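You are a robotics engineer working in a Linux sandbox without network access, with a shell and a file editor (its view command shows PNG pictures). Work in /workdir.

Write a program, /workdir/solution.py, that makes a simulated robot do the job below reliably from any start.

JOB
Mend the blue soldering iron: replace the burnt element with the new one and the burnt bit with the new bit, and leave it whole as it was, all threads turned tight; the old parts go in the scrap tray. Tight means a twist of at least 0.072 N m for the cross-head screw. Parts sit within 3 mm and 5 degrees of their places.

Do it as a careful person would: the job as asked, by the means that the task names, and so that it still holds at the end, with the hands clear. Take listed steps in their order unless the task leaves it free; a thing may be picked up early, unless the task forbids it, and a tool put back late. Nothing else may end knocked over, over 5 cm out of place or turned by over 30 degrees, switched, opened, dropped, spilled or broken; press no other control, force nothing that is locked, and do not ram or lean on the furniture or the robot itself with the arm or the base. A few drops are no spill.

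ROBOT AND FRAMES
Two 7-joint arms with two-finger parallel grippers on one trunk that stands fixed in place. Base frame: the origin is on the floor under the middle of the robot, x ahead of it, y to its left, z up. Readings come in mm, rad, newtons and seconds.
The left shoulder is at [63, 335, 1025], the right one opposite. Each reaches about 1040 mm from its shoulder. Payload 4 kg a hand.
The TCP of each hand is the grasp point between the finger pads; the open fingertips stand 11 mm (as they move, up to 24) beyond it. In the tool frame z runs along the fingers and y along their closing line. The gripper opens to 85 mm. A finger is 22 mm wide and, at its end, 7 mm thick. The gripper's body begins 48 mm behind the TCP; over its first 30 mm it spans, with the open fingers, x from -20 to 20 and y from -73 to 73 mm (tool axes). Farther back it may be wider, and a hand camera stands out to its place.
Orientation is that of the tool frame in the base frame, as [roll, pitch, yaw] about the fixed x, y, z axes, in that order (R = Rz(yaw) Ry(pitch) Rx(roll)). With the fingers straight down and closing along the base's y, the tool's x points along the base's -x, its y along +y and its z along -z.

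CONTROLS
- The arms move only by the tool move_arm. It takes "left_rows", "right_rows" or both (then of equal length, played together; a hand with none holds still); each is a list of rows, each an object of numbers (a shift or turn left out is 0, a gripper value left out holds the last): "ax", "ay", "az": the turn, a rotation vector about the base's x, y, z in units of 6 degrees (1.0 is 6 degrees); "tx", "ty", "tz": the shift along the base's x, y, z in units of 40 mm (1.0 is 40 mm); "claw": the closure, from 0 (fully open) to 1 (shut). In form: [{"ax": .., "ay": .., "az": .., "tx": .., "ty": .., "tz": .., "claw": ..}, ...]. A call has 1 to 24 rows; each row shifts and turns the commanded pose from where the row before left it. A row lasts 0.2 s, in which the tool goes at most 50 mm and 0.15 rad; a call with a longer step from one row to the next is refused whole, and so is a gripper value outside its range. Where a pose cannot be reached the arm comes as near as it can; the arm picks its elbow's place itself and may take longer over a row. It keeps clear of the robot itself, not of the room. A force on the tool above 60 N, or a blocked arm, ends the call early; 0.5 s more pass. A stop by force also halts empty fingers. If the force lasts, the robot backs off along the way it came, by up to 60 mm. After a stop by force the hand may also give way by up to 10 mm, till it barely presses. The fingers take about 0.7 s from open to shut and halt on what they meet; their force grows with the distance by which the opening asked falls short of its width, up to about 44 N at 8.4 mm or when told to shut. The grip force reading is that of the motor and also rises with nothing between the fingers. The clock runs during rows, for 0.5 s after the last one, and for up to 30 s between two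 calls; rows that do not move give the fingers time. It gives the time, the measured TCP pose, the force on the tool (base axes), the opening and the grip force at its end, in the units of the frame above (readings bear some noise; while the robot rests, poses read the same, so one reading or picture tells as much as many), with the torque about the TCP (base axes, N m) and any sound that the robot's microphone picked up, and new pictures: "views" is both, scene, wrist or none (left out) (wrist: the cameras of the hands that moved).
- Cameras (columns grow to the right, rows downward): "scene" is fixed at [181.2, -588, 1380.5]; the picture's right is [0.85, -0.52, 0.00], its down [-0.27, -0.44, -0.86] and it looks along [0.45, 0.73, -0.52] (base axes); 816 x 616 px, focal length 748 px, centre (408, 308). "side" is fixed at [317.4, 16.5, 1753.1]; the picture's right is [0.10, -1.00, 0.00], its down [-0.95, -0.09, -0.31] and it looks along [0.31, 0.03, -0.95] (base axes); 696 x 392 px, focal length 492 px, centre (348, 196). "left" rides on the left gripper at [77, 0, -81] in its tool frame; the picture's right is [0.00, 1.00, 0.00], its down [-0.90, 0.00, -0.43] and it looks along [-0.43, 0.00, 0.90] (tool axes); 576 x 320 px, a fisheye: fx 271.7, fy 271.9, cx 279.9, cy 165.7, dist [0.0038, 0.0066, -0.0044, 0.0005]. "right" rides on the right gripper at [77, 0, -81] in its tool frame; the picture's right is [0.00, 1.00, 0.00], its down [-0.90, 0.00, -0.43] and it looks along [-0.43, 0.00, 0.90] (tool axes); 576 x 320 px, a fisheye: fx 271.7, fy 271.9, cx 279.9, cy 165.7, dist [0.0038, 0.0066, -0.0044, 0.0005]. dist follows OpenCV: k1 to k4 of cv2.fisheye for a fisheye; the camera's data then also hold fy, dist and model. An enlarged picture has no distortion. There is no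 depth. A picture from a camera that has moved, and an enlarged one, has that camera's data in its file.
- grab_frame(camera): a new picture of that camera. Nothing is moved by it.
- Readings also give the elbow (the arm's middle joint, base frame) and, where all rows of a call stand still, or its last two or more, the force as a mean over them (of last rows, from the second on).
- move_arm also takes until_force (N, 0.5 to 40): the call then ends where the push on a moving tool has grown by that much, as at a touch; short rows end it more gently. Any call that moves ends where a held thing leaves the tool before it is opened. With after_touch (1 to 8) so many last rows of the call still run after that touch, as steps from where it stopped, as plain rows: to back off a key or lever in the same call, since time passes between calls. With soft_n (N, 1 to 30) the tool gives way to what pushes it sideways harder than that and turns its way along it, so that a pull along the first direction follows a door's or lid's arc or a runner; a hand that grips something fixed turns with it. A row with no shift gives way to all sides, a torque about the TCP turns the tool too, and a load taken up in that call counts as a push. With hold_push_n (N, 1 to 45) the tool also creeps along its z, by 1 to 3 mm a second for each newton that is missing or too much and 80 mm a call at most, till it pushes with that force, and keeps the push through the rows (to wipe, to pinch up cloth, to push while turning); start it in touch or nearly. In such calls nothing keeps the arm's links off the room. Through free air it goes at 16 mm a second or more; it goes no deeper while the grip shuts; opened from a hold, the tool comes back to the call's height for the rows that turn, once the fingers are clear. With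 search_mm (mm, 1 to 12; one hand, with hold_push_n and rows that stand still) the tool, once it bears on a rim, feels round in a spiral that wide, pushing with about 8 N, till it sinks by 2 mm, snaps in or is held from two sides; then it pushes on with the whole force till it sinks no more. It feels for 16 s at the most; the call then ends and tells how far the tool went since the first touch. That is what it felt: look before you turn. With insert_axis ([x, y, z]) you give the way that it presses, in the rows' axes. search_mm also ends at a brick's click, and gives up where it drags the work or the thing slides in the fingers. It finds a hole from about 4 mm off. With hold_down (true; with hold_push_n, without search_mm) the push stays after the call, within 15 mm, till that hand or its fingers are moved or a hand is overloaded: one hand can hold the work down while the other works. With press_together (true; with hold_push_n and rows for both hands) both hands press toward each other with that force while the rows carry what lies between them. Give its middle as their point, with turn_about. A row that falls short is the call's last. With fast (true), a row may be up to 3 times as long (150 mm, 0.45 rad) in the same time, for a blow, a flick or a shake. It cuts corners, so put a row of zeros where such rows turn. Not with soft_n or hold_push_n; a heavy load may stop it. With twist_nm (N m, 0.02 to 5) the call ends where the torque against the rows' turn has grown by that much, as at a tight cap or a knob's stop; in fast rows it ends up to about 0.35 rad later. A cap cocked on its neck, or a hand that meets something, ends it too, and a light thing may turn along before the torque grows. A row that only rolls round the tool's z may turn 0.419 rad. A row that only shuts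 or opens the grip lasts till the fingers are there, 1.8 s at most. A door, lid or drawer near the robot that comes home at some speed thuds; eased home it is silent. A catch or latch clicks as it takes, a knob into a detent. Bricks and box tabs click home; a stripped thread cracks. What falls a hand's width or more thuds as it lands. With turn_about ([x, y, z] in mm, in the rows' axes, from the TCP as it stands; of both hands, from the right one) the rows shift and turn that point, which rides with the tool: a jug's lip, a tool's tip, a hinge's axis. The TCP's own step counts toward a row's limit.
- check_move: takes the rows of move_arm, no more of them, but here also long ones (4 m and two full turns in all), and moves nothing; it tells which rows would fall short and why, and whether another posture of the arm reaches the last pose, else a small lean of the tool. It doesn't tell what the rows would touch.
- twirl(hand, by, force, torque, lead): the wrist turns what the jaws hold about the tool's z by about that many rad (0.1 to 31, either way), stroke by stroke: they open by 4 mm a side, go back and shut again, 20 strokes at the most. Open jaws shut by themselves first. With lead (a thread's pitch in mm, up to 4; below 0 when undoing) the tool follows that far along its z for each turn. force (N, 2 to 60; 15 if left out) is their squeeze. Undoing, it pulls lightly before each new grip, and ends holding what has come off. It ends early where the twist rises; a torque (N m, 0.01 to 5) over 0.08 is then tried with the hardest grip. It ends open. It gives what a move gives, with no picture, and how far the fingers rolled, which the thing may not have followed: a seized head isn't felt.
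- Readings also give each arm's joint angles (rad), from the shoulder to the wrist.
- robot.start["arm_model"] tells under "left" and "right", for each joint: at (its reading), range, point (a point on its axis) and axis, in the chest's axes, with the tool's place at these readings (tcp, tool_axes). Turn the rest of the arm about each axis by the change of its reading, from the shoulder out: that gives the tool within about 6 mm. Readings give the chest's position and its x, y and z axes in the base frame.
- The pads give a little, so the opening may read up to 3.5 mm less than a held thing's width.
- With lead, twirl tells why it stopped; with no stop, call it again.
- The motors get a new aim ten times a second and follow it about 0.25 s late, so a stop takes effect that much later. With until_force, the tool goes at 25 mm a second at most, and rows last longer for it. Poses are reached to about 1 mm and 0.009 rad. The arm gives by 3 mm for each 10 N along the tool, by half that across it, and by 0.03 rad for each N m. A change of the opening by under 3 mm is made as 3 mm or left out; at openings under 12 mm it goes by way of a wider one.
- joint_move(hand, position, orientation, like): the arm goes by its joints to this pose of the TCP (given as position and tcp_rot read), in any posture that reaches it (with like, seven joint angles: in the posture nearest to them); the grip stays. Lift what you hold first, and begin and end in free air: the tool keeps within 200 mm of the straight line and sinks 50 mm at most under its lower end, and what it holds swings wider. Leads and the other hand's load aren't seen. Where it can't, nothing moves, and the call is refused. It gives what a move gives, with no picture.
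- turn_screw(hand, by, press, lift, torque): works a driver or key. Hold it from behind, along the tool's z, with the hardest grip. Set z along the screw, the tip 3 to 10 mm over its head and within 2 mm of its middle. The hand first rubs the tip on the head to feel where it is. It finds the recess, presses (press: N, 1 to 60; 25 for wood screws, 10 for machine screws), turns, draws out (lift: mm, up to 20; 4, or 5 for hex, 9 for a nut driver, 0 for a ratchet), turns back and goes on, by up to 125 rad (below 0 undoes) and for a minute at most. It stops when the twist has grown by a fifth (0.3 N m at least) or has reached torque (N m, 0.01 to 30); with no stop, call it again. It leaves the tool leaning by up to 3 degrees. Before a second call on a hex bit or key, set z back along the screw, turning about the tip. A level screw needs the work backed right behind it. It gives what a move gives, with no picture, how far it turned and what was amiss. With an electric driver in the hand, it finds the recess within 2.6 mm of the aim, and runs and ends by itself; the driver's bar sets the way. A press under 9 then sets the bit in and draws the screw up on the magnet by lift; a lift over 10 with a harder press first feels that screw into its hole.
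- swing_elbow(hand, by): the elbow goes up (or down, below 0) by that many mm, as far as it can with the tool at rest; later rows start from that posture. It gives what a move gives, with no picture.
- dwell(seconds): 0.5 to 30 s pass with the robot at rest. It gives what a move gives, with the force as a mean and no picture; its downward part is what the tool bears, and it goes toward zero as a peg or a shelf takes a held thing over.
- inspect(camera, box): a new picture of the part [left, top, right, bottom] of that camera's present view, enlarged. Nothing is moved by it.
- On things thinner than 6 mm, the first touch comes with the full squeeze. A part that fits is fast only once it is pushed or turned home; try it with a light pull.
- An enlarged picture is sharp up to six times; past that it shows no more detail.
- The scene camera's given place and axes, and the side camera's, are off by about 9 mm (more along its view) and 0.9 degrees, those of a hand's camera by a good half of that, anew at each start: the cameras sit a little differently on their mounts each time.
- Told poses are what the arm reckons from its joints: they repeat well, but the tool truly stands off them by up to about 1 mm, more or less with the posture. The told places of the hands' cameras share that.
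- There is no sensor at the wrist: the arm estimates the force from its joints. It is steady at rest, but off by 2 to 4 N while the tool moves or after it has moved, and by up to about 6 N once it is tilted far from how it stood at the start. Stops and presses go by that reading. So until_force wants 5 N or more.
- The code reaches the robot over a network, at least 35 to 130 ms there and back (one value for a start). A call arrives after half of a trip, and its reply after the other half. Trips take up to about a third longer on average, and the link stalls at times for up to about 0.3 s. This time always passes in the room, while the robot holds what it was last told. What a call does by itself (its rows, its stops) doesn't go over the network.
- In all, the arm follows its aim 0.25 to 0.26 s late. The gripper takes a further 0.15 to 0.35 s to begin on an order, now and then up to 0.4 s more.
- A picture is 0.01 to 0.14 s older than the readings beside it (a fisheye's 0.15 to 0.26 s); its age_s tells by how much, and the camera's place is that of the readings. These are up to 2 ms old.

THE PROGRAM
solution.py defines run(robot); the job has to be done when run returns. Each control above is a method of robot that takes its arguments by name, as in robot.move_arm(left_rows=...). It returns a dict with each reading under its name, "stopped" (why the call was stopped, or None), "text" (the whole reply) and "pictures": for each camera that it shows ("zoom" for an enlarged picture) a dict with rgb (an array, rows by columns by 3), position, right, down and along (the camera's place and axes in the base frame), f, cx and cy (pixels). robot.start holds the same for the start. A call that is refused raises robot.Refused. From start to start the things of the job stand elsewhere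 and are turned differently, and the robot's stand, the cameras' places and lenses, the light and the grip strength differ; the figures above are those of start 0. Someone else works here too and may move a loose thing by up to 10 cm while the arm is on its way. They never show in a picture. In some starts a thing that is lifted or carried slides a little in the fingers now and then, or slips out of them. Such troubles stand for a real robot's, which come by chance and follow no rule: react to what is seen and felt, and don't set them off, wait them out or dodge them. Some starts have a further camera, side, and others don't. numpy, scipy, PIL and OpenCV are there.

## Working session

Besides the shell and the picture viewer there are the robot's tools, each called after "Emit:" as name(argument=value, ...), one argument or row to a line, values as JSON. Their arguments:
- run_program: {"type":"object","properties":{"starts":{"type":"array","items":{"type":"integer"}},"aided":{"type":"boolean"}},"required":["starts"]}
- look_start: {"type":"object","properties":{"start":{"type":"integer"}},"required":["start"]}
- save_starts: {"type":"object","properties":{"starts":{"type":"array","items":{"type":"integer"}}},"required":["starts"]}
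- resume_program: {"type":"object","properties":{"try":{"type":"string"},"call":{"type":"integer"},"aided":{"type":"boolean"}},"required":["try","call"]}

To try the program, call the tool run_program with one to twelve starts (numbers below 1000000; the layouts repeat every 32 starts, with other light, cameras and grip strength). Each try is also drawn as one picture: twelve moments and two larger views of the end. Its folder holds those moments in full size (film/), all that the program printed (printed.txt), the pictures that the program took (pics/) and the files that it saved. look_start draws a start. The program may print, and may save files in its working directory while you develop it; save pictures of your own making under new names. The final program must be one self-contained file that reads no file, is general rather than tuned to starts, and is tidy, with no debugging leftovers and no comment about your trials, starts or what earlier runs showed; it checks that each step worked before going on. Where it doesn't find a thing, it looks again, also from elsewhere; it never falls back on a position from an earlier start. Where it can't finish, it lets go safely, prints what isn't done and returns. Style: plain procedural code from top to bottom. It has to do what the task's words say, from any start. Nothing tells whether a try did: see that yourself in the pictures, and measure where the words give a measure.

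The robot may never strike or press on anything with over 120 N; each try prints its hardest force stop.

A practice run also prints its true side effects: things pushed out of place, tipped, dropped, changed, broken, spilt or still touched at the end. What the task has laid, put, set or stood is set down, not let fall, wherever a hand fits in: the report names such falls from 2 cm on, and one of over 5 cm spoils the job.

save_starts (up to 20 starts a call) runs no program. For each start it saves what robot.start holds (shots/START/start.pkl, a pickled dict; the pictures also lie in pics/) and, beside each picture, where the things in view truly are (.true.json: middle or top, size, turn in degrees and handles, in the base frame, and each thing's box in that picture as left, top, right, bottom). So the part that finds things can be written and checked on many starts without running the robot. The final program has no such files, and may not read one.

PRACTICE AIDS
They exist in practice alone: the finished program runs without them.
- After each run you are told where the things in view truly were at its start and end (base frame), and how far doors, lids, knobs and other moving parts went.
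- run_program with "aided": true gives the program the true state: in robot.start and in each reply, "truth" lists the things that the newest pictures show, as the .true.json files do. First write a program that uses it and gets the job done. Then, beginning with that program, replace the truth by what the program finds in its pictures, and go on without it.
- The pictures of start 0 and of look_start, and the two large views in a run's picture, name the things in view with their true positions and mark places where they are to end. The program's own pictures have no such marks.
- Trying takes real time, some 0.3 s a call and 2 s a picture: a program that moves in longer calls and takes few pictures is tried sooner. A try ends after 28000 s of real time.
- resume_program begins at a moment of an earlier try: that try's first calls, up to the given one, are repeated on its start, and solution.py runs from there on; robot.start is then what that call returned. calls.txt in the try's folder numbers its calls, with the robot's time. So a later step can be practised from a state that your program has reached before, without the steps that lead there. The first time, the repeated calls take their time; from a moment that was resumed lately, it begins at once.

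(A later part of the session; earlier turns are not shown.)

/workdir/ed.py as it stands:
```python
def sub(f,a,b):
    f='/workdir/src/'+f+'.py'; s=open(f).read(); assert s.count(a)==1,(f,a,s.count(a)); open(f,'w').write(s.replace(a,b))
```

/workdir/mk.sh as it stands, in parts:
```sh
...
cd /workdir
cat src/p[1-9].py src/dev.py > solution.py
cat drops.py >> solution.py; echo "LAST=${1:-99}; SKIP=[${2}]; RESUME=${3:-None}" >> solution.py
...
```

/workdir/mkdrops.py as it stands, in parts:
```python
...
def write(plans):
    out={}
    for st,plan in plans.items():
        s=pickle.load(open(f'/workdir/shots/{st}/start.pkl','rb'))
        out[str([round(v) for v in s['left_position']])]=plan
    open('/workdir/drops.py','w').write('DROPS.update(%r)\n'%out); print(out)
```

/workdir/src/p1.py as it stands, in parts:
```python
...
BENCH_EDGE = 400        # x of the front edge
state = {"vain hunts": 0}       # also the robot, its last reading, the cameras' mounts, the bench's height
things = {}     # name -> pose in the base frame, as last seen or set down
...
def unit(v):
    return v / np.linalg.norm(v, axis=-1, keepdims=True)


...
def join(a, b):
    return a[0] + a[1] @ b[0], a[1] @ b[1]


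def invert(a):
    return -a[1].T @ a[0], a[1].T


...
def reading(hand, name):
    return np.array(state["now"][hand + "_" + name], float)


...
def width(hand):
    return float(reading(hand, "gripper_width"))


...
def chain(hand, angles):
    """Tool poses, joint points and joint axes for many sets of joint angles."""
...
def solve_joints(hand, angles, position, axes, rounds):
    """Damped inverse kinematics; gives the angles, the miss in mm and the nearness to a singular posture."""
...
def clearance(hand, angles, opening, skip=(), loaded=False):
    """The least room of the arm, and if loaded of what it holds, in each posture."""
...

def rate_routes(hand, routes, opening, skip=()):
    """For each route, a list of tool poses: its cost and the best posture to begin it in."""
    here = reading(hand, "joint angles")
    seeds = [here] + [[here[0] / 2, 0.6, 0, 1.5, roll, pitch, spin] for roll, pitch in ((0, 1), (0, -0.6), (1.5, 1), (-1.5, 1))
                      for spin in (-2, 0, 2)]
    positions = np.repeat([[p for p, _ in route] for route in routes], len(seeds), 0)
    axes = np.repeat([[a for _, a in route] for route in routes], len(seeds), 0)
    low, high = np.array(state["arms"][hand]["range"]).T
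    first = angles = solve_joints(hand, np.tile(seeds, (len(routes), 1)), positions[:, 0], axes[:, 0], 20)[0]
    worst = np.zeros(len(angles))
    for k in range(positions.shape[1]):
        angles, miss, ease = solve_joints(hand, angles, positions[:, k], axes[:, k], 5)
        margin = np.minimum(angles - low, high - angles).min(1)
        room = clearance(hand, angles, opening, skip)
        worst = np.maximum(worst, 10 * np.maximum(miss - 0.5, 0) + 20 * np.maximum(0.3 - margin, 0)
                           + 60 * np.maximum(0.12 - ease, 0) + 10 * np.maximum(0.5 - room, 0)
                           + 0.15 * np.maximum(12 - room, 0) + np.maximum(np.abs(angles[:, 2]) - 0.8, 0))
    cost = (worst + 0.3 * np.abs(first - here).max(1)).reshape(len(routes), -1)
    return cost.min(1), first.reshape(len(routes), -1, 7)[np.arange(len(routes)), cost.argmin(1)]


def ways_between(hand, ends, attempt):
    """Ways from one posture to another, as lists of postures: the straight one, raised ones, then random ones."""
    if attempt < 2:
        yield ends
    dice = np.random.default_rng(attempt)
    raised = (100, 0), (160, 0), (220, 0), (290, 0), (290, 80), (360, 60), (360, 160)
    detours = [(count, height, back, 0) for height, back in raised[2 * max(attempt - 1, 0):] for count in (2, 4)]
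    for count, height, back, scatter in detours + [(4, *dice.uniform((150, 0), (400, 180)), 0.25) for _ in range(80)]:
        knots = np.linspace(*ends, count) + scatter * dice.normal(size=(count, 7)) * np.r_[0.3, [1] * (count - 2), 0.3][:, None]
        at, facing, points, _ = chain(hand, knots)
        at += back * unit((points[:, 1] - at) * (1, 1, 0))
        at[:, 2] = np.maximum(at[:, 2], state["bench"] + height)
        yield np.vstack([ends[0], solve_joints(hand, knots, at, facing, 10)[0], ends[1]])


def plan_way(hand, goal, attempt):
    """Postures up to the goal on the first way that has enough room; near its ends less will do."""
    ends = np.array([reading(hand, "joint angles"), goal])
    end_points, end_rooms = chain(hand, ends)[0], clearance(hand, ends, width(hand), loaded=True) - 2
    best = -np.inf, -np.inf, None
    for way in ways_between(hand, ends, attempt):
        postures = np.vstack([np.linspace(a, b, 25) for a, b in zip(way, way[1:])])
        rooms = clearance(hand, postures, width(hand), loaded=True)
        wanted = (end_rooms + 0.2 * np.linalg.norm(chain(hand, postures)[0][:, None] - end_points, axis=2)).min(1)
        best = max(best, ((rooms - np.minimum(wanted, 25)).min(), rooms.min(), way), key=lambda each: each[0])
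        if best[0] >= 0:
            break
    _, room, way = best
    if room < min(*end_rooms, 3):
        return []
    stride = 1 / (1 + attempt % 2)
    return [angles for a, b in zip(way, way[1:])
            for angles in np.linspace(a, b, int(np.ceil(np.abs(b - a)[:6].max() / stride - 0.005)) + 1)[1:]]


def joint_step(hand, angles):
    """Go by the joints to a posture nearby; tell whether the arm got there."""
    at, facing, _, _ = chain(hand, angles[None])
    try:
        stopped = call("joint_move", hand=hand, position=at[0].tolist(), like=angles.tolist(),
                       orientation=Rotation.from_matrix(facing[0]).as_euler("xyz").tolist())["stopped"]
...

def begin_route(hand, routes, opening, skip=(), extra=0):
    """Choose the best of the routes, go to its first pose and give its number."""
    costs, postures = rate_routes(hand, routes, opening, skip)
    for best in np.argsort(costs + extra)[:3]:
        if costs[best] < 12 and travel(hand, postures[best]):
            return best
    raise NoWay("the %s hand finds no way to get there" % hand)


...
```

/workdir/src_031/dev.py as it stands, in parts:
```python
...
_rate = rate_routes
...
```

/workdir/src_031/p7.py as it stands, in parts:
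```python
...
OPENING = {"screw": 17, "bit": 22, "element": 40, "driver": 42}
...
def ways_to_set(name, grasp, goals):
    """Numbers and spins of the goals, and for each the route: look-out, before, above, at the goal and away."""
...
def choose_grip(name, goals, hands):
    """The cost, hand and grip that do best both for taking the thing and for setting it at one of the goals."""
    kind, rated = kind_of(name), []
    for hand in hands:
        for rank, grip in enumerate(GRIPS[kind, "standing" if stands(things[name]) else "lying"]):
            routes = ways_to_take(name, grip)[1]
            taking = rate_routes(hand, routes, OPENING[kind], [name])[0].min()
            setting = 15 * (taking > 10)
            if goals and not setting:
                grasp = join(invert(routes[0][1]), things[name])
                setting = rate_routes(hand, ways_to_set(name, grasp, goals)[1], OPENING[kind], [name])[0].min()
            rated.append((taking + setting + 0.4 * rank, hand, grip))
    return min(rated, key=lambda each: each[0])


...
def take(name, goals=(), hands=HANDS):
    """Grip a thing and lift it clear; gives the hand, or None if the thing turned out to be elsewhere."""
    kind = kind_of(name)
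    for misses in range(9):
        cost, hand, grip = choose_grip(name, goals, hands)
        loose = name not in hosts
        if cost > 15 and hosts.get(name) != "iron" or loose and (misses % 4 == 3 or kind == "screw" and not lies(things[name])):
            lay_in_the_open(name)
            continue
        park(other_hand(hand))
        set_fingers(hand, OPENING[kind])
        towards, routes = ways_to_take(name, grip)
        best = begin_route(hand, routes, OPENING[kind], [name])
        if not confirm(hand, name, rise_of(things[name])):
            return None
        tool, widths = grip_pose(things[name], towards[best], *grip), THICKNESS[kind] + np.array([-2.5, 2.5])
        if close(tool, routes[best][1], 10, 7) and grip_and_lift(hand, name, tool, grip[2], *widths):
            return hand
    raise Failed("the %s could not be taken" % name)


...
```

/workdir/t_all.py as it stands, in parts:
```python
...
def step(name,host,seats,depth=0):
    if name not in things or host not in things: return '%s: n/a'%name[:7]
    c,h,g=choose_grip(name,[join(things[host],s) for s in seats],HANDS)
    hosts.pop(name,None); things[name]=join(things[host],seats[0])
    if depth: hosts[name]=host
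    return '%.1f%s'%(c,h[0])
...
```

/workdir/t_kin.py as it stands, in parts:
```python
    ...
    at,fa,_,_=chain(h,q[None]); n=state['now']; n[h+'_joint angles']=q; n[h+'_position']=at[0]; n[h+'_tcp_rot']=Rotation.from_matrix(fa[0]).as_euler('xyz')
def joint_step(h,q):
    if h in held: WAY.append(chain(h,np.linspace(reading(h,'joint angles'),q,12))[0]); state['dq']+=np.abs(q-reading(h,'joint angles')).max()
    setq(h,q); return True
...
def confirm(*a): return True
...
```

```bash
cd /workdir && python - <<'E'
from ed import sub
s=open('src/p1.py').read()
a=s.index('def ways_between'); b=s.index('def joint_step')
s=s[:a]+'''def ways_between(hand, ends, attempt):
    """Ways from one posture to another, as lists of postures: the direct one, raised ones, then random ones."""
    if attempt < 2:
        yield ends
    dice, line = np.random.default_rng(attempt), chain(hand, ends)[0]
    raised = (100, 0), (160, 0), (220, 0), (290, 0), (290, 80), (360, 60), (360, 160)
    detours = [(count, height, back, straight, 0) for height, back in raised[2 * max(attempt - 1, 0):]
               for count, straight in ((2, 0), (4, 0), (5, 1))]
    detours += [(4 + k % 2, *dice.uniform((150, -60, 0), (400, 180, 1)), 0.25) for k in range(80)]
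    for count, height, back, straight, scatter in detours:
        knots = np.linspace(*ends, count) + scatter * dice.normal(size=(count, 7)) * np.r_[0.3, [1] * (count - 2), 0.3][:, None]
        at, facing, points, _ = chain(hand, knots)
        at += straight * (np.linspace(*line, count) - at)
        at += back * unit((points[:, 1] - at) * (1, 1, 0))
        at[:, 2] = np.maximum(at[:, 2], state["bench"] + height)
        yield np.vstack([ends[0], solve_joints(hand, knots, at, facing, 10)[0], ends[1]])


def stray(points):
    """How far a way leads out of the bench's middle, or high over it; loads are carried low and clear of the edges."""
    low = np.min([points[0], points[-1], (BENCH_EDGE + 90, -380, 0)], 0)
    high = np.max([points[0], points[-1], (750, 380, state["bench"] + 220)], 0)
    return np.linalg.norm((points - np.clip(points, low, high)) * (1, 1, 0.2), axis=1).max()


def plan_way(hand, goal, attempt):
    """Postures up to the goal on the first way that has enough room; near its ends less will do."""
    ends = np.array([reading(hand, "joint angles"), goal])
    end_rooms = clearance(hand, ends, width(hand), loaded=True) - 2
    best = -np.inf, -np.inf, None
    for way in ways_between(hand, ends, attempt):
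        postures = np.vstack([np.linspace(a, b, 25) for a, b in zip(way, way[1:])])
        points, rooms = chain(hand, postures)[0], clearance(hand, postures, width(hand), loaded=True)
        wanted = (end_rooms + 0.2 * np.linalg.norm(points[:, None] - points[[0, -1]], axis=2)).min(1)
        merit = min((rooms - np.minimum(wanted, 25)).min(), 0) - (hand in held) * max(stray(points) - 15, 0) / 30
        best = max(best, (merit, rooms.min(), way), key=lambda each: each[0])
        if merit == 0:
            break
    _, room, way = best
    if room < min(*end_rooms, 3):
        return []
    stride = 1 / (1 + attempt % 2)
    return [angles for a, b in zip(way, way[1:])
            for angles in np.linspace(a, b, int(np.ceil(np.abs(b - a)[:6].max() / stride - 0.005)) + 1)[1:]]


'''+s[b:]
open('src/p1.py','w').write(s)
sub('p1','''def rate_routes(hand, routes, opening, skip=()):
    """For each route, a list of tool poses: its cost and the best posture to begin it in."""
    here = reading(hand, "joint angles")
''','''def rate_routes(hand, routes, opening, skip=(), near=None):
    """For each route, a list of tool poses: its cost and the best posture to begin it in.

    Postures like the present one, or like near, are preferred; the more so for carrying a load between them.
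    """
    weight = 0.8 if hand in held or near is not None else 0.3
    here = reading(hand, "joint angles") if near is None else near
''')
sub('p1','cost = (worst + 0.3 * np.abs(first - here).max(1))','cost = (worst + weight * np.abs(first - here).max(1))')
sub('p1','''def begin_route(hand, routes, opening, skip=(), extra=0):''','''def begin_route(hand, routes, opening, skip=(), extra=0, near=None):''')
sub('p1','costs, postures = rate_routes(hand, routes, opening, skip)','costs, postures = rate_routes(hand, routes, opening, skip, near)')
sub('p7','''    """The cost, hand and grip that do best both for taking the thing and for setting it at one of the goals."""''','''    """The cost, hand and grip that do best for taking the thing and setting it at one of the goals, and the posture there."""''')
sub('p7','''            taking = rate_routes(hand, routes, OPENING[kind], [name])[0].min()
            setting = 15 * (taking > 10)
            if goals and not setting:
                grasp = join(invert(routes[0][1]), things[name])
                setting = rate_routes(hand, ways_to_set(name, grasp, goals)[1], OPENING[kind], [name])[0].min()
            rated.append((taking + setting + 0.4 * rank, hand, grip))
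''','''            costs, postures = rate_routes(hand, routes, OPENING[kind], [name])
            cost, posture = costs.min() + 15 * (costs.min() > 10), None
            if goals and cost <= 10:
                routes = ways_to_set(name, join(invert(routes[0][1]), things[name]), goals)[1]
                costs, postures = rate_routes(hand, routes, OPENING[kind], [name], postures[costs.argmin()])
                cost, posture = cost + costs.min(), postures[costs.argmin()]
            rated.append((cost + 0.4 * rank, hand, grip, posture))
''')
sub('p7','cost, hand, grip = choose_grip(name, goals, hands)','cost, hand, grip, posture = choose_grip(name, goals, hands)')
sub('p7','''        best = begin_route(hand, routes, OPENING[kind], [name])
        if not confirm(hand, name, rise''','''        best = begin_route(hand, routes, OPENING[kind], [name], near=posture)
        if not confirm(hand, name, rise''')
s=open('src/dev.py').read()
s=s.replace('''def begin_route(hand, routes, opening, skip=(), extra=0):
    c, p = _rate(hand, routes, opening, skip);''','''def begin_route(hand, routes, opening, skip=(), extra=0, near=None):
    c, p = _rate(hand, routes, opening, skip, near);''')
open('src/dev.py','w').write(s)
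E
sed -i 's/c,h,g=choose_grip/c,h,g,_=choose_grip/' t_all.py; time python t_kin.py 0 1 2 3 5 6 9 11 17 21 27 30
```

```text
failed []
scrapping the burnt bit          stray   2 max  13  z 1055 len  642 dq 1.9 steps 3.9 t 3
taking out the first screw       stray   0 max   0  z  993 len  453 dq 1.7 steps 3.7 t 5
taking out the second screw      stray   0 max   0  z  929 len  235 dq 0.3 steps 1.0 t 2
taking out the third screw       stray   0 max   0  z 1030 len  747 dq 4.0 steps 6.8 t 4
scrapping the burnt element      stray   0 max   2  z  961 len  480 dq 1.7 steps 4.9 t 3
fitting the new element          stray   0 max   0  z  943 len  314 dq 1.3 steps 3.7 t 4
putting in the third screw       stray   0 max   0  z 1025 len  714 dq 2.8 steps 5.0 t 4
putting in the second screw      stray   0 max   0  z  932 len  162 dq 0.4 steps 1.1 t 3
putting in the first screw       stray   0 max   0  z  980 len  442 dq 1.3 steps 2.8 t 3
fitting the new bit              stray   0 max   0  z  943 len  184 dq 0.3 steps 1.0 t 6
ALL [  0.26 979.19 437.26   1.57   3.39   3.66] stray>40: 0.0
real	3m41.394s
user	7m8.749s
sys	0m8.694s
```

```bash
cd /workdir && ls && wc -l src/*.py && cat mk.sh && cat drops.py
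```

```text
cal0.py
cal1.py
cal2.py
dims.py
drops.py
e.py
ed.py
kin.py
lg.sh
lib0.py
log.txt
mk.sh
mkdrops.py
off.py
offall.py
pics
runs
sh.py
shots
solution.py
src
src_031
start0
t1.py
t2.py
t_absent.py
t_aim.py
t_aim2.py
t_all.py
t_all2.py
t_b1.py
t_b2.py
t_balls.py
t_bare.py
t_bare2.py
t_bench.py
t_cam.py
t_cases.py
t_ch.py
t_drop.py
t_fl.py
t_h.py
t_h2.py
t_hand.py
t_hv.py
t_kin.py
t_m.py
t_m2.py
t_nov.py
t_paths.py
t_pk.py
t_pr.py
t_r.py
t_reach.py
t_ref.py
t_refit.py
t_search.py
t_sh.py
t_spin.py
t_st.py
t_stand.py
t_sv.py
t_tip.py
t_tool.py
t_tool2.py
t_way.py
th.py
tmp
tools_sheet.py
vc.py
vf.py
vis0.py
vv.py
vz.py
  176 src/dev.py
  383 src/p1.py
   61 src/p2.py
   36 src/p3.py
  324 src/p4.py
   60 src/p5.py
  184 src/p6.py
  258 src/p7.py
  190 src/p8.py
  118 src/p9.py
 1790 total
#!/bin/bash
# usage: mk.sh LAST "SKIP" "RESUME"
cd /workdir
cat src/p[1-9].py src/dev.py > solution.py
cat drops.py >> solution.py; echo "LAST=${1:-99}; SKIP=[${2}]; RESUME=${3:-None}" >> solution.py
python -c "import ast;ast.parse(open('/workdir/solution.py').read())" && wc -l solution.py
DROPS.update({'[329, 182, 1196]': [(1, 'way'), (2, 'way'), (3, 'way'), (5, 'way'), (6, 'way'), (7, 'way'), (9, 'way'), (12, 'way')], '[353, 130, 1154]': [(1, 'way'), (3, 'way'), (4, 'way'), (6, 'way'), (7, 'way'), (8, 'way'), (12, 'way'), (10, 'route')], '[352, 132, 1199]': [(2, 'way'), (4, 'way'), (5, 'way'), (7, 'way'), (8, 'way'), (9, 'way'), (10, 'way'), (12, 'way'), (6, 'route')], '[418, 191, 1123]': [(1, 'way'), (3, 'way'), (6, 'way'), (7, 'way'), (8, 'way'), (9, 'way'), (10, 'way'), (12, 'route'), (5, 'route')]})
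```

```bash
cd /workdir && cat src/p1.py src/p2.py
```

```text
"""Mend the soldering iron: change its element and its bit.

Lengths are in mm. A pose is a pair (position, rotation matrix). The frame of a
round part has its origin at the part's foot and its z along the part's axis.
"""
import contextlib
import functools
import itertools
import time

import cv2
import numpy as np
from scipy.ndimage import maximum_filter1d
from scipy.optimize import least_squares
from scipy.spatial.transform import Rotation

X, Y, UP = np.eye(3)
HANDS = ("left", "right")
SIDE = {"left": 1, "right": -1}
BENCH_EDGE = 400        # x of the front edge

state = {"vain hunts": 0}       # also the robot, its last reading, the cameras' mounts, the bench's height
things = {}     # name -> pose in the base frame, as last seen or set down
hosts = {}      # name -> the thing that it sits on or in
held = {}       # hand -> (name, pose in the tool frame)
homes = {}      # name -> the pose that it was first taken from
decoys = []     # places where something else looks like a small part


class Failed(Exception):
    """A step did not work."""


class NoWay(Failed):
    """An arm cannot get to a place."""


class Dropped(Failed):
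    """A thing has left the fingers; the arguments are its name and the place."""


def kind_of(name):
    return name.split()[-1]


def other_hand(hand):
    return HANDS[hand == "left"]


# ---------------------------------------------------------------- geometry

def unit(v):
    return v / np.linalg.norm(v, axis=-1, keepdims=True)


def turn(vector):
    return Rotation.from_rotvec(vector).as_matrix()


def turn_between(a, b):
    return Rotation.from_matrix(b @ np.swapaxes(a, -1, -2)).as_rotvec()


def about(axis, degrees):
    return turn(axis * np.radians(degrees))


def heading(degrees):
    return about(UP, degrees) @ X


def bearing(v):
    return np.degrees(np.arctan2(v[1], v[0]))


def join(a, b):
    return a[0] + a[1] @ b[0], a[1] @ b[1]


def invert(a):
    return -a[1].T @ a[0], a[1].T


def place(frame, points):
    return np.asarray(points, float) @ frame[1].T + frame[0]


def shifted(frame, shift):
    return frame[0] + shift, frame[1]


def backed(tool, distance):
    return shifted(tool, -distance * tool[1][:, 2])


def spun(frame, degrees):
    return frame[0], frame[1] @ about(UP, degrees)


def close(a, b, distance, degrees):
    return np.linalg.norm(a[0] - b[0]) < distance and np.linalg.norm(turn_between(a[1], b[1])) < np.radians(degrees)


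def tool_axes(side, tilt):
    """The tool leans by tilt from straight down, its wrist toward the bearing side, its camera on top."""
    return about(UP, side) @ about(Y, tilt + 180)


# ---------------------------------------------------------------- readings and plain moves

def call(name, **args):
    reply = getattr(state["robot"], name)(**args)
    if "left_position" in reply:
        state["now"] = reply
    return reply


def reading(hand, name):
    return np.array(state["now"][hand + "_" + name], float)


def pose(hand):
    return reading(hand, "position"), Rotation.from_euler("xyz", reading(hand, "tcp_rot")).as_matrix()


def width(hand):
    return float(reading(hand, "gripper_width"))


def fingertip(opening):
    """How far the fingertips stand beyond the TCP."""
    return np.sqrt(57.5 ** 2 - (opening / 2 - 5.7) ** 2) - 33


def row(shift=(0, 0, 0), spin=(0, 0, 0)):
    values = np.r_[np.asarray(shift) / 40, np.degrees(spin) / 6]
    return dict(zip(("tx", "ty", "tz", "ax", "ay", "az"), values.tolist()))


def check_grip(hand, stopped=None):
    if hand in held and "left the tool" in (stopped or ""):
        set_fingers(hand, 0)
    if hand in held and width(hand) < 3:
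        name, grasp = held.pop(hand)
        raise Dropped(name, join(pose(hand), grasp)[0])


def play(hand, rows, **how):
    """Run rows; tell why they were stopped, if they were."""
    for first in range(0, len(rows), 24):
        stopped = call("move_arm", **{hand + "_rows": rows[first:first + 24]}, **how)["stopped"]
        check_grip(hand, stopped)
        if stopped:
            return stopped
    return None


def shift_by(hand, shift, step=30, **how):
    count = int(np.linalg.norm(shift) / step) + 1
    return play(hand, [row(np.asarray(shift) / count)] * count, **how)


def move_to(hand, goal, step=30, **how):
    start = pose(hand)
    shift, spin = goal[0] - start[0], turn_between(start[1], goal[1])
    count = int(max(np.linalg.norm(shift) / step, np.linalg.norm(spin) / 0.14)) + 1
    return play(hand, [row(shift / count, spin / count)] * count, **how)


def settle(hand, point, goal, within=0.5, tries=4):
    """Nudge the tool until a point of the tool frame is at the goal."""
    for _ in range(tries):
        miss = goal - place(pose(hand), point)
        if np.linalg.norm(miss) < within:
            break
        shift_by(hand, 0.85 * miss)


def set_fingers(hand, opening):
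    call("move_arm", **{hand + "_rows": [{"claw": float(np.clip(1 - opening / 85, 0, 1))}]})


# ---------------------------------------------------------------- the arm's model

def chain(hand, angles):
    """Tool poses, joint points and joint axes for many sets of joint angles."""
    model = state["arms"][hand]
    axes = np.tile(np.array(state["now"]["chest axes"]).T, (len(angles), 1, 1))
    origin = np.tile(state["now"]["chest position"], (len(angles), 1))
    points, hinges = [], []
    for k in range(7):
        point, hinge = np.array(model["point"][k]), unit(np.array(model["axis"][k]))
        points.append(axes @ point + origin)
        hinges.append(axes @ hinge)
        axes = axes @ turn(np.outer(angles[:, k] - model["at"][k], hinge))
        origin = points[-1] - axes @ point
    return (axes @ model["tcp"] + origin, axes @ np.array(model["tool_axes"]).T,
            np.stack(points, 1), np.stack(hinges, 1))


def solve_joints(hand, angles, position, axes, rounds):
    """Damped inverse kinematics; gives the angles, the miss in mm and the nearness to a singular posture."""
    low, high = np.array(state["arms"][hand]["range"]).T
    for _ in range(rounds):
        at, facing, points, hinges = chain(hand, angles)
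        miss = np.hstack([(position - at) / 300, turn_between(facing, axes)])
        rates = np.concatenate([np.cross(hinges, at[:, None] - points) / 300, hinges], 2)
        gram = np.swapaxes(rates, 1, 2) @ rates
        step = (rates @ np.linalg.solve(gram + 1e-3 * np.eye(6), miss[..., None]))[..., 0]
        step /= np.maximum(1, np.abs(step).max(1, keepdims=True) / 0.5)
        angles = np.clip(angles + step, low + 0.06, high - 0.06)
    return angles, 300 * np.linalg.norm(miss, axis=1), np.sqrt(np.abs(np.linalg.eigvalsh(gram)[:, 0]))


def arm_balls(hand, angles, opening):
    """Balls that cover the hand and the forearm: their middles and radii."""
    at, facing, points, _ = chain(hand, angles)
    tip, half = fingertip(opening), opening / 2
    balls = [(77, 0, -100, 25), (50, 0, -125, 25), (0, 0, -70, 25)]
    balls += [(0, 0, z, 40) for z in (-120, -155, -195, -235, -275)] + [(0, 0, -310, 58)]
    for s in (-1, 1):
        balls += [(-43, 9 * s, -92, 12), (-43, 9 * s, -110, 12), (56, 27 * s, -154, 22)]
        balls += [(x, s * (half + y), tip - z, 0) for x in (-11, 11) for y, z in ((0, 2), (7, 2), (10, 18), (16, 38))]
        balls += [(x, s * half * share, tip - 2, 0) for x in (-11, 11) for share in (0.2, 0.5, 0.75)]      # between the fingers
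        balls += [(0, s * (half + 12), tip - 55, 17), (0, s * (half / 3 + 40), -63, 21)]
    balls = np.array(balls)
    middles = at[:, None] + balls[:, :3] @ np.swapaxes(facing, 1, 2)
    forearm = [points[:, 5] + (points[:, 3] - points[:, 5]) * f for f in (0.2, 0.4, 0.6, 0.8, 1)]
    return np.concatenate([middles, np.stack(forearm, 1)], 1), np.r_[balls[:, 3], [55] * 5]


def gaps(middles, radii, skip=(), bench=True):
    """The room that each ball has from the bench and from the known things on it."""
    room = middles[..., 2] - (state["bench"] if bench else 0)
    for name, frame in things.items():
        if name in skip:
            continue
        for a, b, radius, top in BULK[kind_of(name)]:
            a, b = place(frame, [a, b])
            run = (b - a)[:2]
            off = middles[..., :2] - a[:2]
            off = off - np.clip(off @ run / (run @ run + 1e-9), 0, 1)[..., None] * run
            out, over = np.linalg.norm(off, axis=-1) - radius, middles[..., 2] - max(a[2], b[2]) - top
            room = np.minimum(room, np.hypot(np.maximum(out, 0), np.maximum(over, 0))
                              + np.minimum(np.maximum(out, over), 0))
    return room - radii


def load_balls(hand, angles):
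    """Balls that cover what the hand holds."""
    if hand not in held:
        return np.empty((len(angles), 0, 3)), np.empty(0)
    name, grasp = held[hand]
    at, facing, _, _ = chain(hand, angles)
    balls = np.array([(*end, radius) for a, b, radius, _ in BULK[kind_of(name)] for end in np.linspace(a, b, 5)])
    return at[:, None] + place(grasp, balls[:, :3]) @ np.swapaxes(facing, 1, 2), balls[:, 3]


def clearance(hand, angles, opening, skip=(), loaded=False):
    """The least room of the arm, and if loaded of what it holds, in each posture."""
    middles, radii = arm_balls(hand, angles, opening)
    room = (gaps(middles, radii, skip) - np.minimum(radii, 30) / 3).min(1)
    middles, radii = middles[:, radii > 20], radii[radii > 20]
    if loaded and hand in held:
        load = load_balls(hand, angles)
        room = np.minimum(room, gaps(*load, skip).min(1))
        middles, radii = np.concatenate([middles, load[0]], 1), np.r_[radii, load[1]]
    other = other_hand(hand)
    posture = reading(other, "joint angles")[None]
    for theirs, their_radii in (arm_balls(other, posture, width(other)), load_balls(other, posture)):
        apart = np.linalg.norm(middles[:, :, None] - theirs[0], axis=-1) - radii[:, None] - their_radii
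        room = np.minimum(room, apart.min((1, 2), initial=1e3) - 10)
    return room


def rate_routes(hand, routes, opening, skip=(), near=None):
    """For each route, a list of tool poses: its cost and the best posture to begin it in.

    Postures like the present one, or like near, are preferred; the more so for carrying a load between them.
    """
    weight = 0.8 if hand in held or near is not None else 0.3
    here = reading(hand, "joint angles") if near is None else near
    seeds = [here] + [[here[0] / 2, 0.6, 0, 1.5, roll, pitch, spin] for roll, pitch in ((0, 1), (0, -0.6), (1.5, 1), (-1.5, 1))
                      for spin in (-2, 0, 2)]
    positions = np.repeat([[p for p, _ in route] for route in routes], len(seeds), 0)
    axes = np.repeat([[a for _, a in route] for route in routes], len(seeds), 0)
    low, high = np.array(state["arms"][hand]["range"]).T
    first = angles = solve_joints(hand, np.tile(seeds, (len(routes), 1)), positions[:, 0], axes[:, 0], 20)[0]
    worst = np.zeros(len(angles))
    for k in range(positions.shape[1]):
        angles, miss, ease = solve_joints(hand, angles, positions[:, k], axes[:, k], 5)
        margin = np.minimum(angles - low, high - angles).min(1)
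        room = clearance(hand, angles, opening, skip)
        worst = np.maximum(worst, 10 * np.maximum(miss - 0.5, 0) + 20 * np.maximum(0.3 - margin, 0)
                           + 60 * np.maximum(0.12 - ease, 0) + 10 * np.maximum(0.5 - room, 0)
                           + 0.15 * np.maximum(12 - room, 0) + np.maximum(np.abs(angles[:, 2]) - 0.8, 0))
    cost = (worst + weight * np.abs(first - here).max(1)).reshape(len(routes), -1)
    return cost.min(1), first.reshape(len(routes), -1, 7)[np.arange(len(routes)), cost.argmin(1)]


def ways_between(hand, ends, attempt):
    """Ways from one posture to another, as lists of postures: the direct one, raised ones, then random ones."""
    if attempt < 2:
        yield ends
    dice, line = np.random.default_rng(attempt), chain(hand, ends)[0]
    raised = (100, 0), (160, 0), (220, 0), (290, 0), (290, 80), (360, 60), (360, 160)
    detours = [(count, height, back, straight, 0) for height, back in raised[2 * max(attempt - 1, 0):]
               for count, straight in ((2, 0), (4, 0), (5, 1))]
    detours += [(4 + k % 2, *dice.uniform((150, -60, 0), (400, 180, 1)), 0.25) for k in range(80)]
    for count, height, back, straight, scatter in detours:
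        knots = np.linspace(*ends, count) + scatter * dice.normal(size=(count, 7)) * np.r_[0.3, [1] * (count - 2), 0.3][:, None]
        at, facing, points, _ = chain(hand, knots)
        at += straight * (np.linspace(*line, count) - at)
        at += back * unit((points[:, 1] - at) * (1, 1, 0))
        at[:, 2] = np.maximum(at[:, 2], state["bench"] + height)
        yield np.vstack([ends[0], solve_joints(hand, knots, at, facing, 10)[0], ends[1]])


def stray(points):
    """How far a way leads out of the bench's middle, or high over it; loads are carried low and clear of the edges."""
    low = np.min([points[0], points[-1], (BENCH_EDGE + 90, -380, 0)], 0)
    high = np.max([points[0], points[-1], (750, 380, state["bench"] + 220)], 0)
    return np.linalg.norm((points - np.clip(points, low, high)) * (1, 1, 0.2), axis=1).max()


def plan_way(hand, goal, attempt):
    """Postures up to the goal on the first way that has enough room; near its ends less will do."""
    ends = np.array([reading(hand, "joint angles"), goal])
    end_rooms = clearance(hand, ends, width(hand), loaded=True) - 2
    best = -np.inf, -np.inf, None
    for way in ways_between(hand, ends, attempt):
        postures = np.vstack([np.linspace(a, b, 25) for a, b in zip(way, way[1:])])
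        points, rooms = chain(hand, postures)[0], clearance(hand, postures, width(hand), loaded=True)
        wanted = (end_rooms + 0.2 * np.linalg.norm(points[:, None] - points[[0, -1]], axis=2)).min(1)
        merit = min((rooms - np.minimum(wanted, 25)).min(), 0) - (hand in held) * max(stray(points) - 15, 0) / 30
        best = max(best, (merit, rooms.min(), way), key=lambda each: each[0])
        if merit == 0:
            break
    _, room, way = best
    if room < min(*end_rooms, 3):
        return []
    stride = 1 / (1 + attempt % 2)
    return [angles for a, b in zip(way, way[1:])
            for angles in np.linspace(a, b, int(np.ceil(np.abs(b - a)[:6].max() / stride - 0.005)) + 1)[1:]]


def joint_step(hand, angles):
    """Go by the joints to a posture nearby; tell whether the arm got there."""
    at, facing, _, _ = chain(hand, angles[None])
    try:
        stopped = call("joint_move", hand=hand, position=at[0].tolist(), like=angles.tolist(),
                       orientation=Rotation.from_matrix(facing[0]).as_euler("xyz").tolist())["stopped"]
    except state["robot"].Refused:
        return False
    check_grip(hand, stopped)
    return not stopped


def travel(hand, goal):
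    """Go to a posture, on another way if need be; tell whether the arm got there."""
    for attempt in range(5):
        if np.abs(reading(hand, "joint angles") - goal).max() < 0.005:
            return True
        way = plan_way(hand, goal, attempt)
        if way and all(joint_step(hand, angles) for angles in way):
            return True
    return False


def begin_route(hand, routes, opening, skip=(), extra=0, near=None):
    """Choose the best of the routes, go to its first pose and give its number."""
    costs, postures = rate_routes(hand, routes, opening, skip, near)
    for best in np.argsort(costs + extra)[:3]:
        if costs[best] < 12 and travel(hand, postures[best]):
            return best
    raise NoWay("the %s hand finds no way to get there" % hand)


def park(hand):
    if np.linalg.norm(pose(hand)[0] - (380, 430 * SIDE[hand], state["bench"] + 380)) < 20:
        return
    begin_route(hand, [[(np.array([380, 430 * SIDE[hand], state["bench"] + 380]), tool_axes(side, 10))]
                       for side in (120, 180, 240)], width(hand))


# ---------------------------------------------------------------- the things' shapes

def rectangle(length, breadth, z, corner=0):
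    x, y = length / 2, breadth / 2
    return ([((corner - x, s * y, z), (x - corner, s * y, z)) for s in (-1, 1)]
            + [((s * x, corner - y, z), (s * x, y - corner, z)) for s in (-1, 1)])


def ring(z, radius, bearings):
    return [(*(22 * heading(b))[:2], z, radius) for b in bearings]


# Colours as log(red / green), log(green / blue) and how far they may be off.
COLOURS = {"yellow": (0.21, 1.04, 0.5), "red": (0.7, 0.24, 0.33), "wood": (0.25, 0.45, 0.2), "orange": (0.42, 0.35, 0.2),
           "blue": (-0.3, -0.55, 0.48)}
# profile: the round wall as (z, radius); rims: circles as (x, y, z, radius); edges: straight lines;
# spot: a point near its middle; size: how far it reaches from there; grain: the size of its telling features;
# rests: ways to rest on the bench as (tilt, height of the spot, colour of the spot).
SHAPES = {
    "screw": {"profile": [(0, 2.5), (9.5, 2.5), (9.5, 4.5), (19, 4.5)], "rims": [(0, 0, 19, 3.7), (0, 0, 9.5, 4.5), (0, 0, 0, 2.2)],
              "spot": (0, 0, 14), "size": 15, "grain": 1, "rests": [(90, 4.5, None)]},
    "head": {"rims": [(0, 0, 18.8, 2.8), (0, 0, 9.5, 4.5)]},
    "bit": {"profile": [(0, 4), (46.5, 4), (62, 0.8)], "rims": [(0, 0, 0, 4)],
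            "spot": (0, 0, 50), "size": 45, "grain": 2.5, "rests": [(0, 50, None), (90, 4, None)]},
    "element": {"profile": [(0, 6), (11, 6), (11, 30), (12.5, 30), (12.5, 9.15), (99, 9.15)],
                "rims": [(0, 0, 0, 5.7), (0, 0, 12.5, 30), (0, 0, 99, 9.15)],
                "details": [(0, 0, 11, 30), (0, 0, 12.5, 9.15), (0, 0, 99, 4.4)] + ring(12.5, 2.9, range(0, 360, 60)),
                "spot": (0, 0, 50), "size": 55, "grain": 4.5, "rests": [(0, 50, None), (103.5, 20, None), (24, 48, None), (85, 34, None)]},
    "driver": {"profile": [(1, 7), (4, 12.5), (7, 15.3), (11, 16.3), (50, 16.3), (62, 15.3), (79, 12.4), (85, 12), (94.5, 13.1),
                           (97.5, 12.7), (100.5, 11.5), (103.1, 8), (104, 3), (188.5, 3), (188.5, 2.55), (200.5, 2.55), (204, 0.9)],
               "rims": [(0, 0, 16, 16.3), (0, 0, 79, 12.4), (0, 0, 101, 11), (0, 0, 188.5, 3), (0, 0, 204, 0.9)],
               "spot": (0, 0, 92), "size": 112, "grain": 5, "rests": [(91.8, 13, "orange")]},
    "iron": {"profile": [(-14, 30), (-2, 30)], "rims": [(0, 0, -2, 30), (0, 0, -14, 30)],
             "spot": (0, 0, 0), "size": 40, "grain": 5, "rests": [(0, 142, None)]},
    "tray": {"edges": rectangle(160, 120, 25, 10), "spot": (0, 0, 4), "size": 100, "grain": 6, "rests": [(0, 4, "yellow")]},
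    "rack": {"edges": rectangle(160, 50, 22), "rims": [(x, 0, 22, 2.7) for x in (-60, -30, 0)] + [(52, 0, 22, 7.1)],
             "spot": (15, 0, 22), "size": 90, "grain": 5, "rests": [(0, 22, "red")]},
    "spares": {"edges": rectangle(140, 50, 22), "rims": [(-30, 0, 22, 7.3), (45, 0, 22, 5)],
               "spot": (0, 0, 22), "size": 75, "grain": 5, "rests": [(0, 22, "wood")]},
    "pivot": {},
    "pad": {"edges": [((0, y, -15), (0, y, 15)) for y in (-2.5, 2.5)] + [((0, -2, z), (0, 2, z)) for z in (-17, 17)] * 2},
}
THICKNESS = {"screw": 9, "bit": 8, "element": 18, "driver": 27}
# Room that a thing takes up: walls from a to b in its frame, their half width and their height above the line.
BULK = {
    "screw": [((0, 0, 3), (0, 0, 15), 4.5, 4)],
    "bit": [((0, 0, 4), (0, 0, 58), 4, 4)],
    "element": [((0, 0, 9), (0, 0, 90), 11, 9)] + [((0, 0, 11), 21 * heading(b) + 11 * UP, 9, 1) for b in range(0, 360, 45)],
    "driver": [((0, 0, 17), (0, 0, 87), 17, 17), ((0, 0, 100), (0, 0, 201), 3, 3)],
    "iron": [((0, 0, 0), (0, 0, 0), 30, 0), ((32, -8, 0), (32, 8, 0), 11, -78), ((0, -20, 0), (0, -36, 0), 8, -78)]
    + [((x, -32, 0), (x, 32, 0), 27, -136) for x in (-10, 15, 40)]
    + [((x, -300, 0), (x, 140, 0), 30, top) for x, top in ((255, -75), (290, 0), (330, 125))],      # with the leaflet behind it
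    "tray": [(a, b, 3, 28) for a, b in rectangle(154, 114, 0)],
    "rack": [((-60, 0, 0), (60, 0, 0), 28, 22)],
    "spares": [((-50, 0, 0), (50, 0, 0), 28, 22)],
}
# Flat tops that a loose part may come to rest on: middle and half size in the thing's frame, height over the bench.
TOPS = {"iron": ((15, 0), (50, 55), 6), "tray": ((0, 0), (77, 57), 4), "rack": ((0, 0), (80, 25), 22),
        "spares": ((0, 0), (70, 25), 22)}
```

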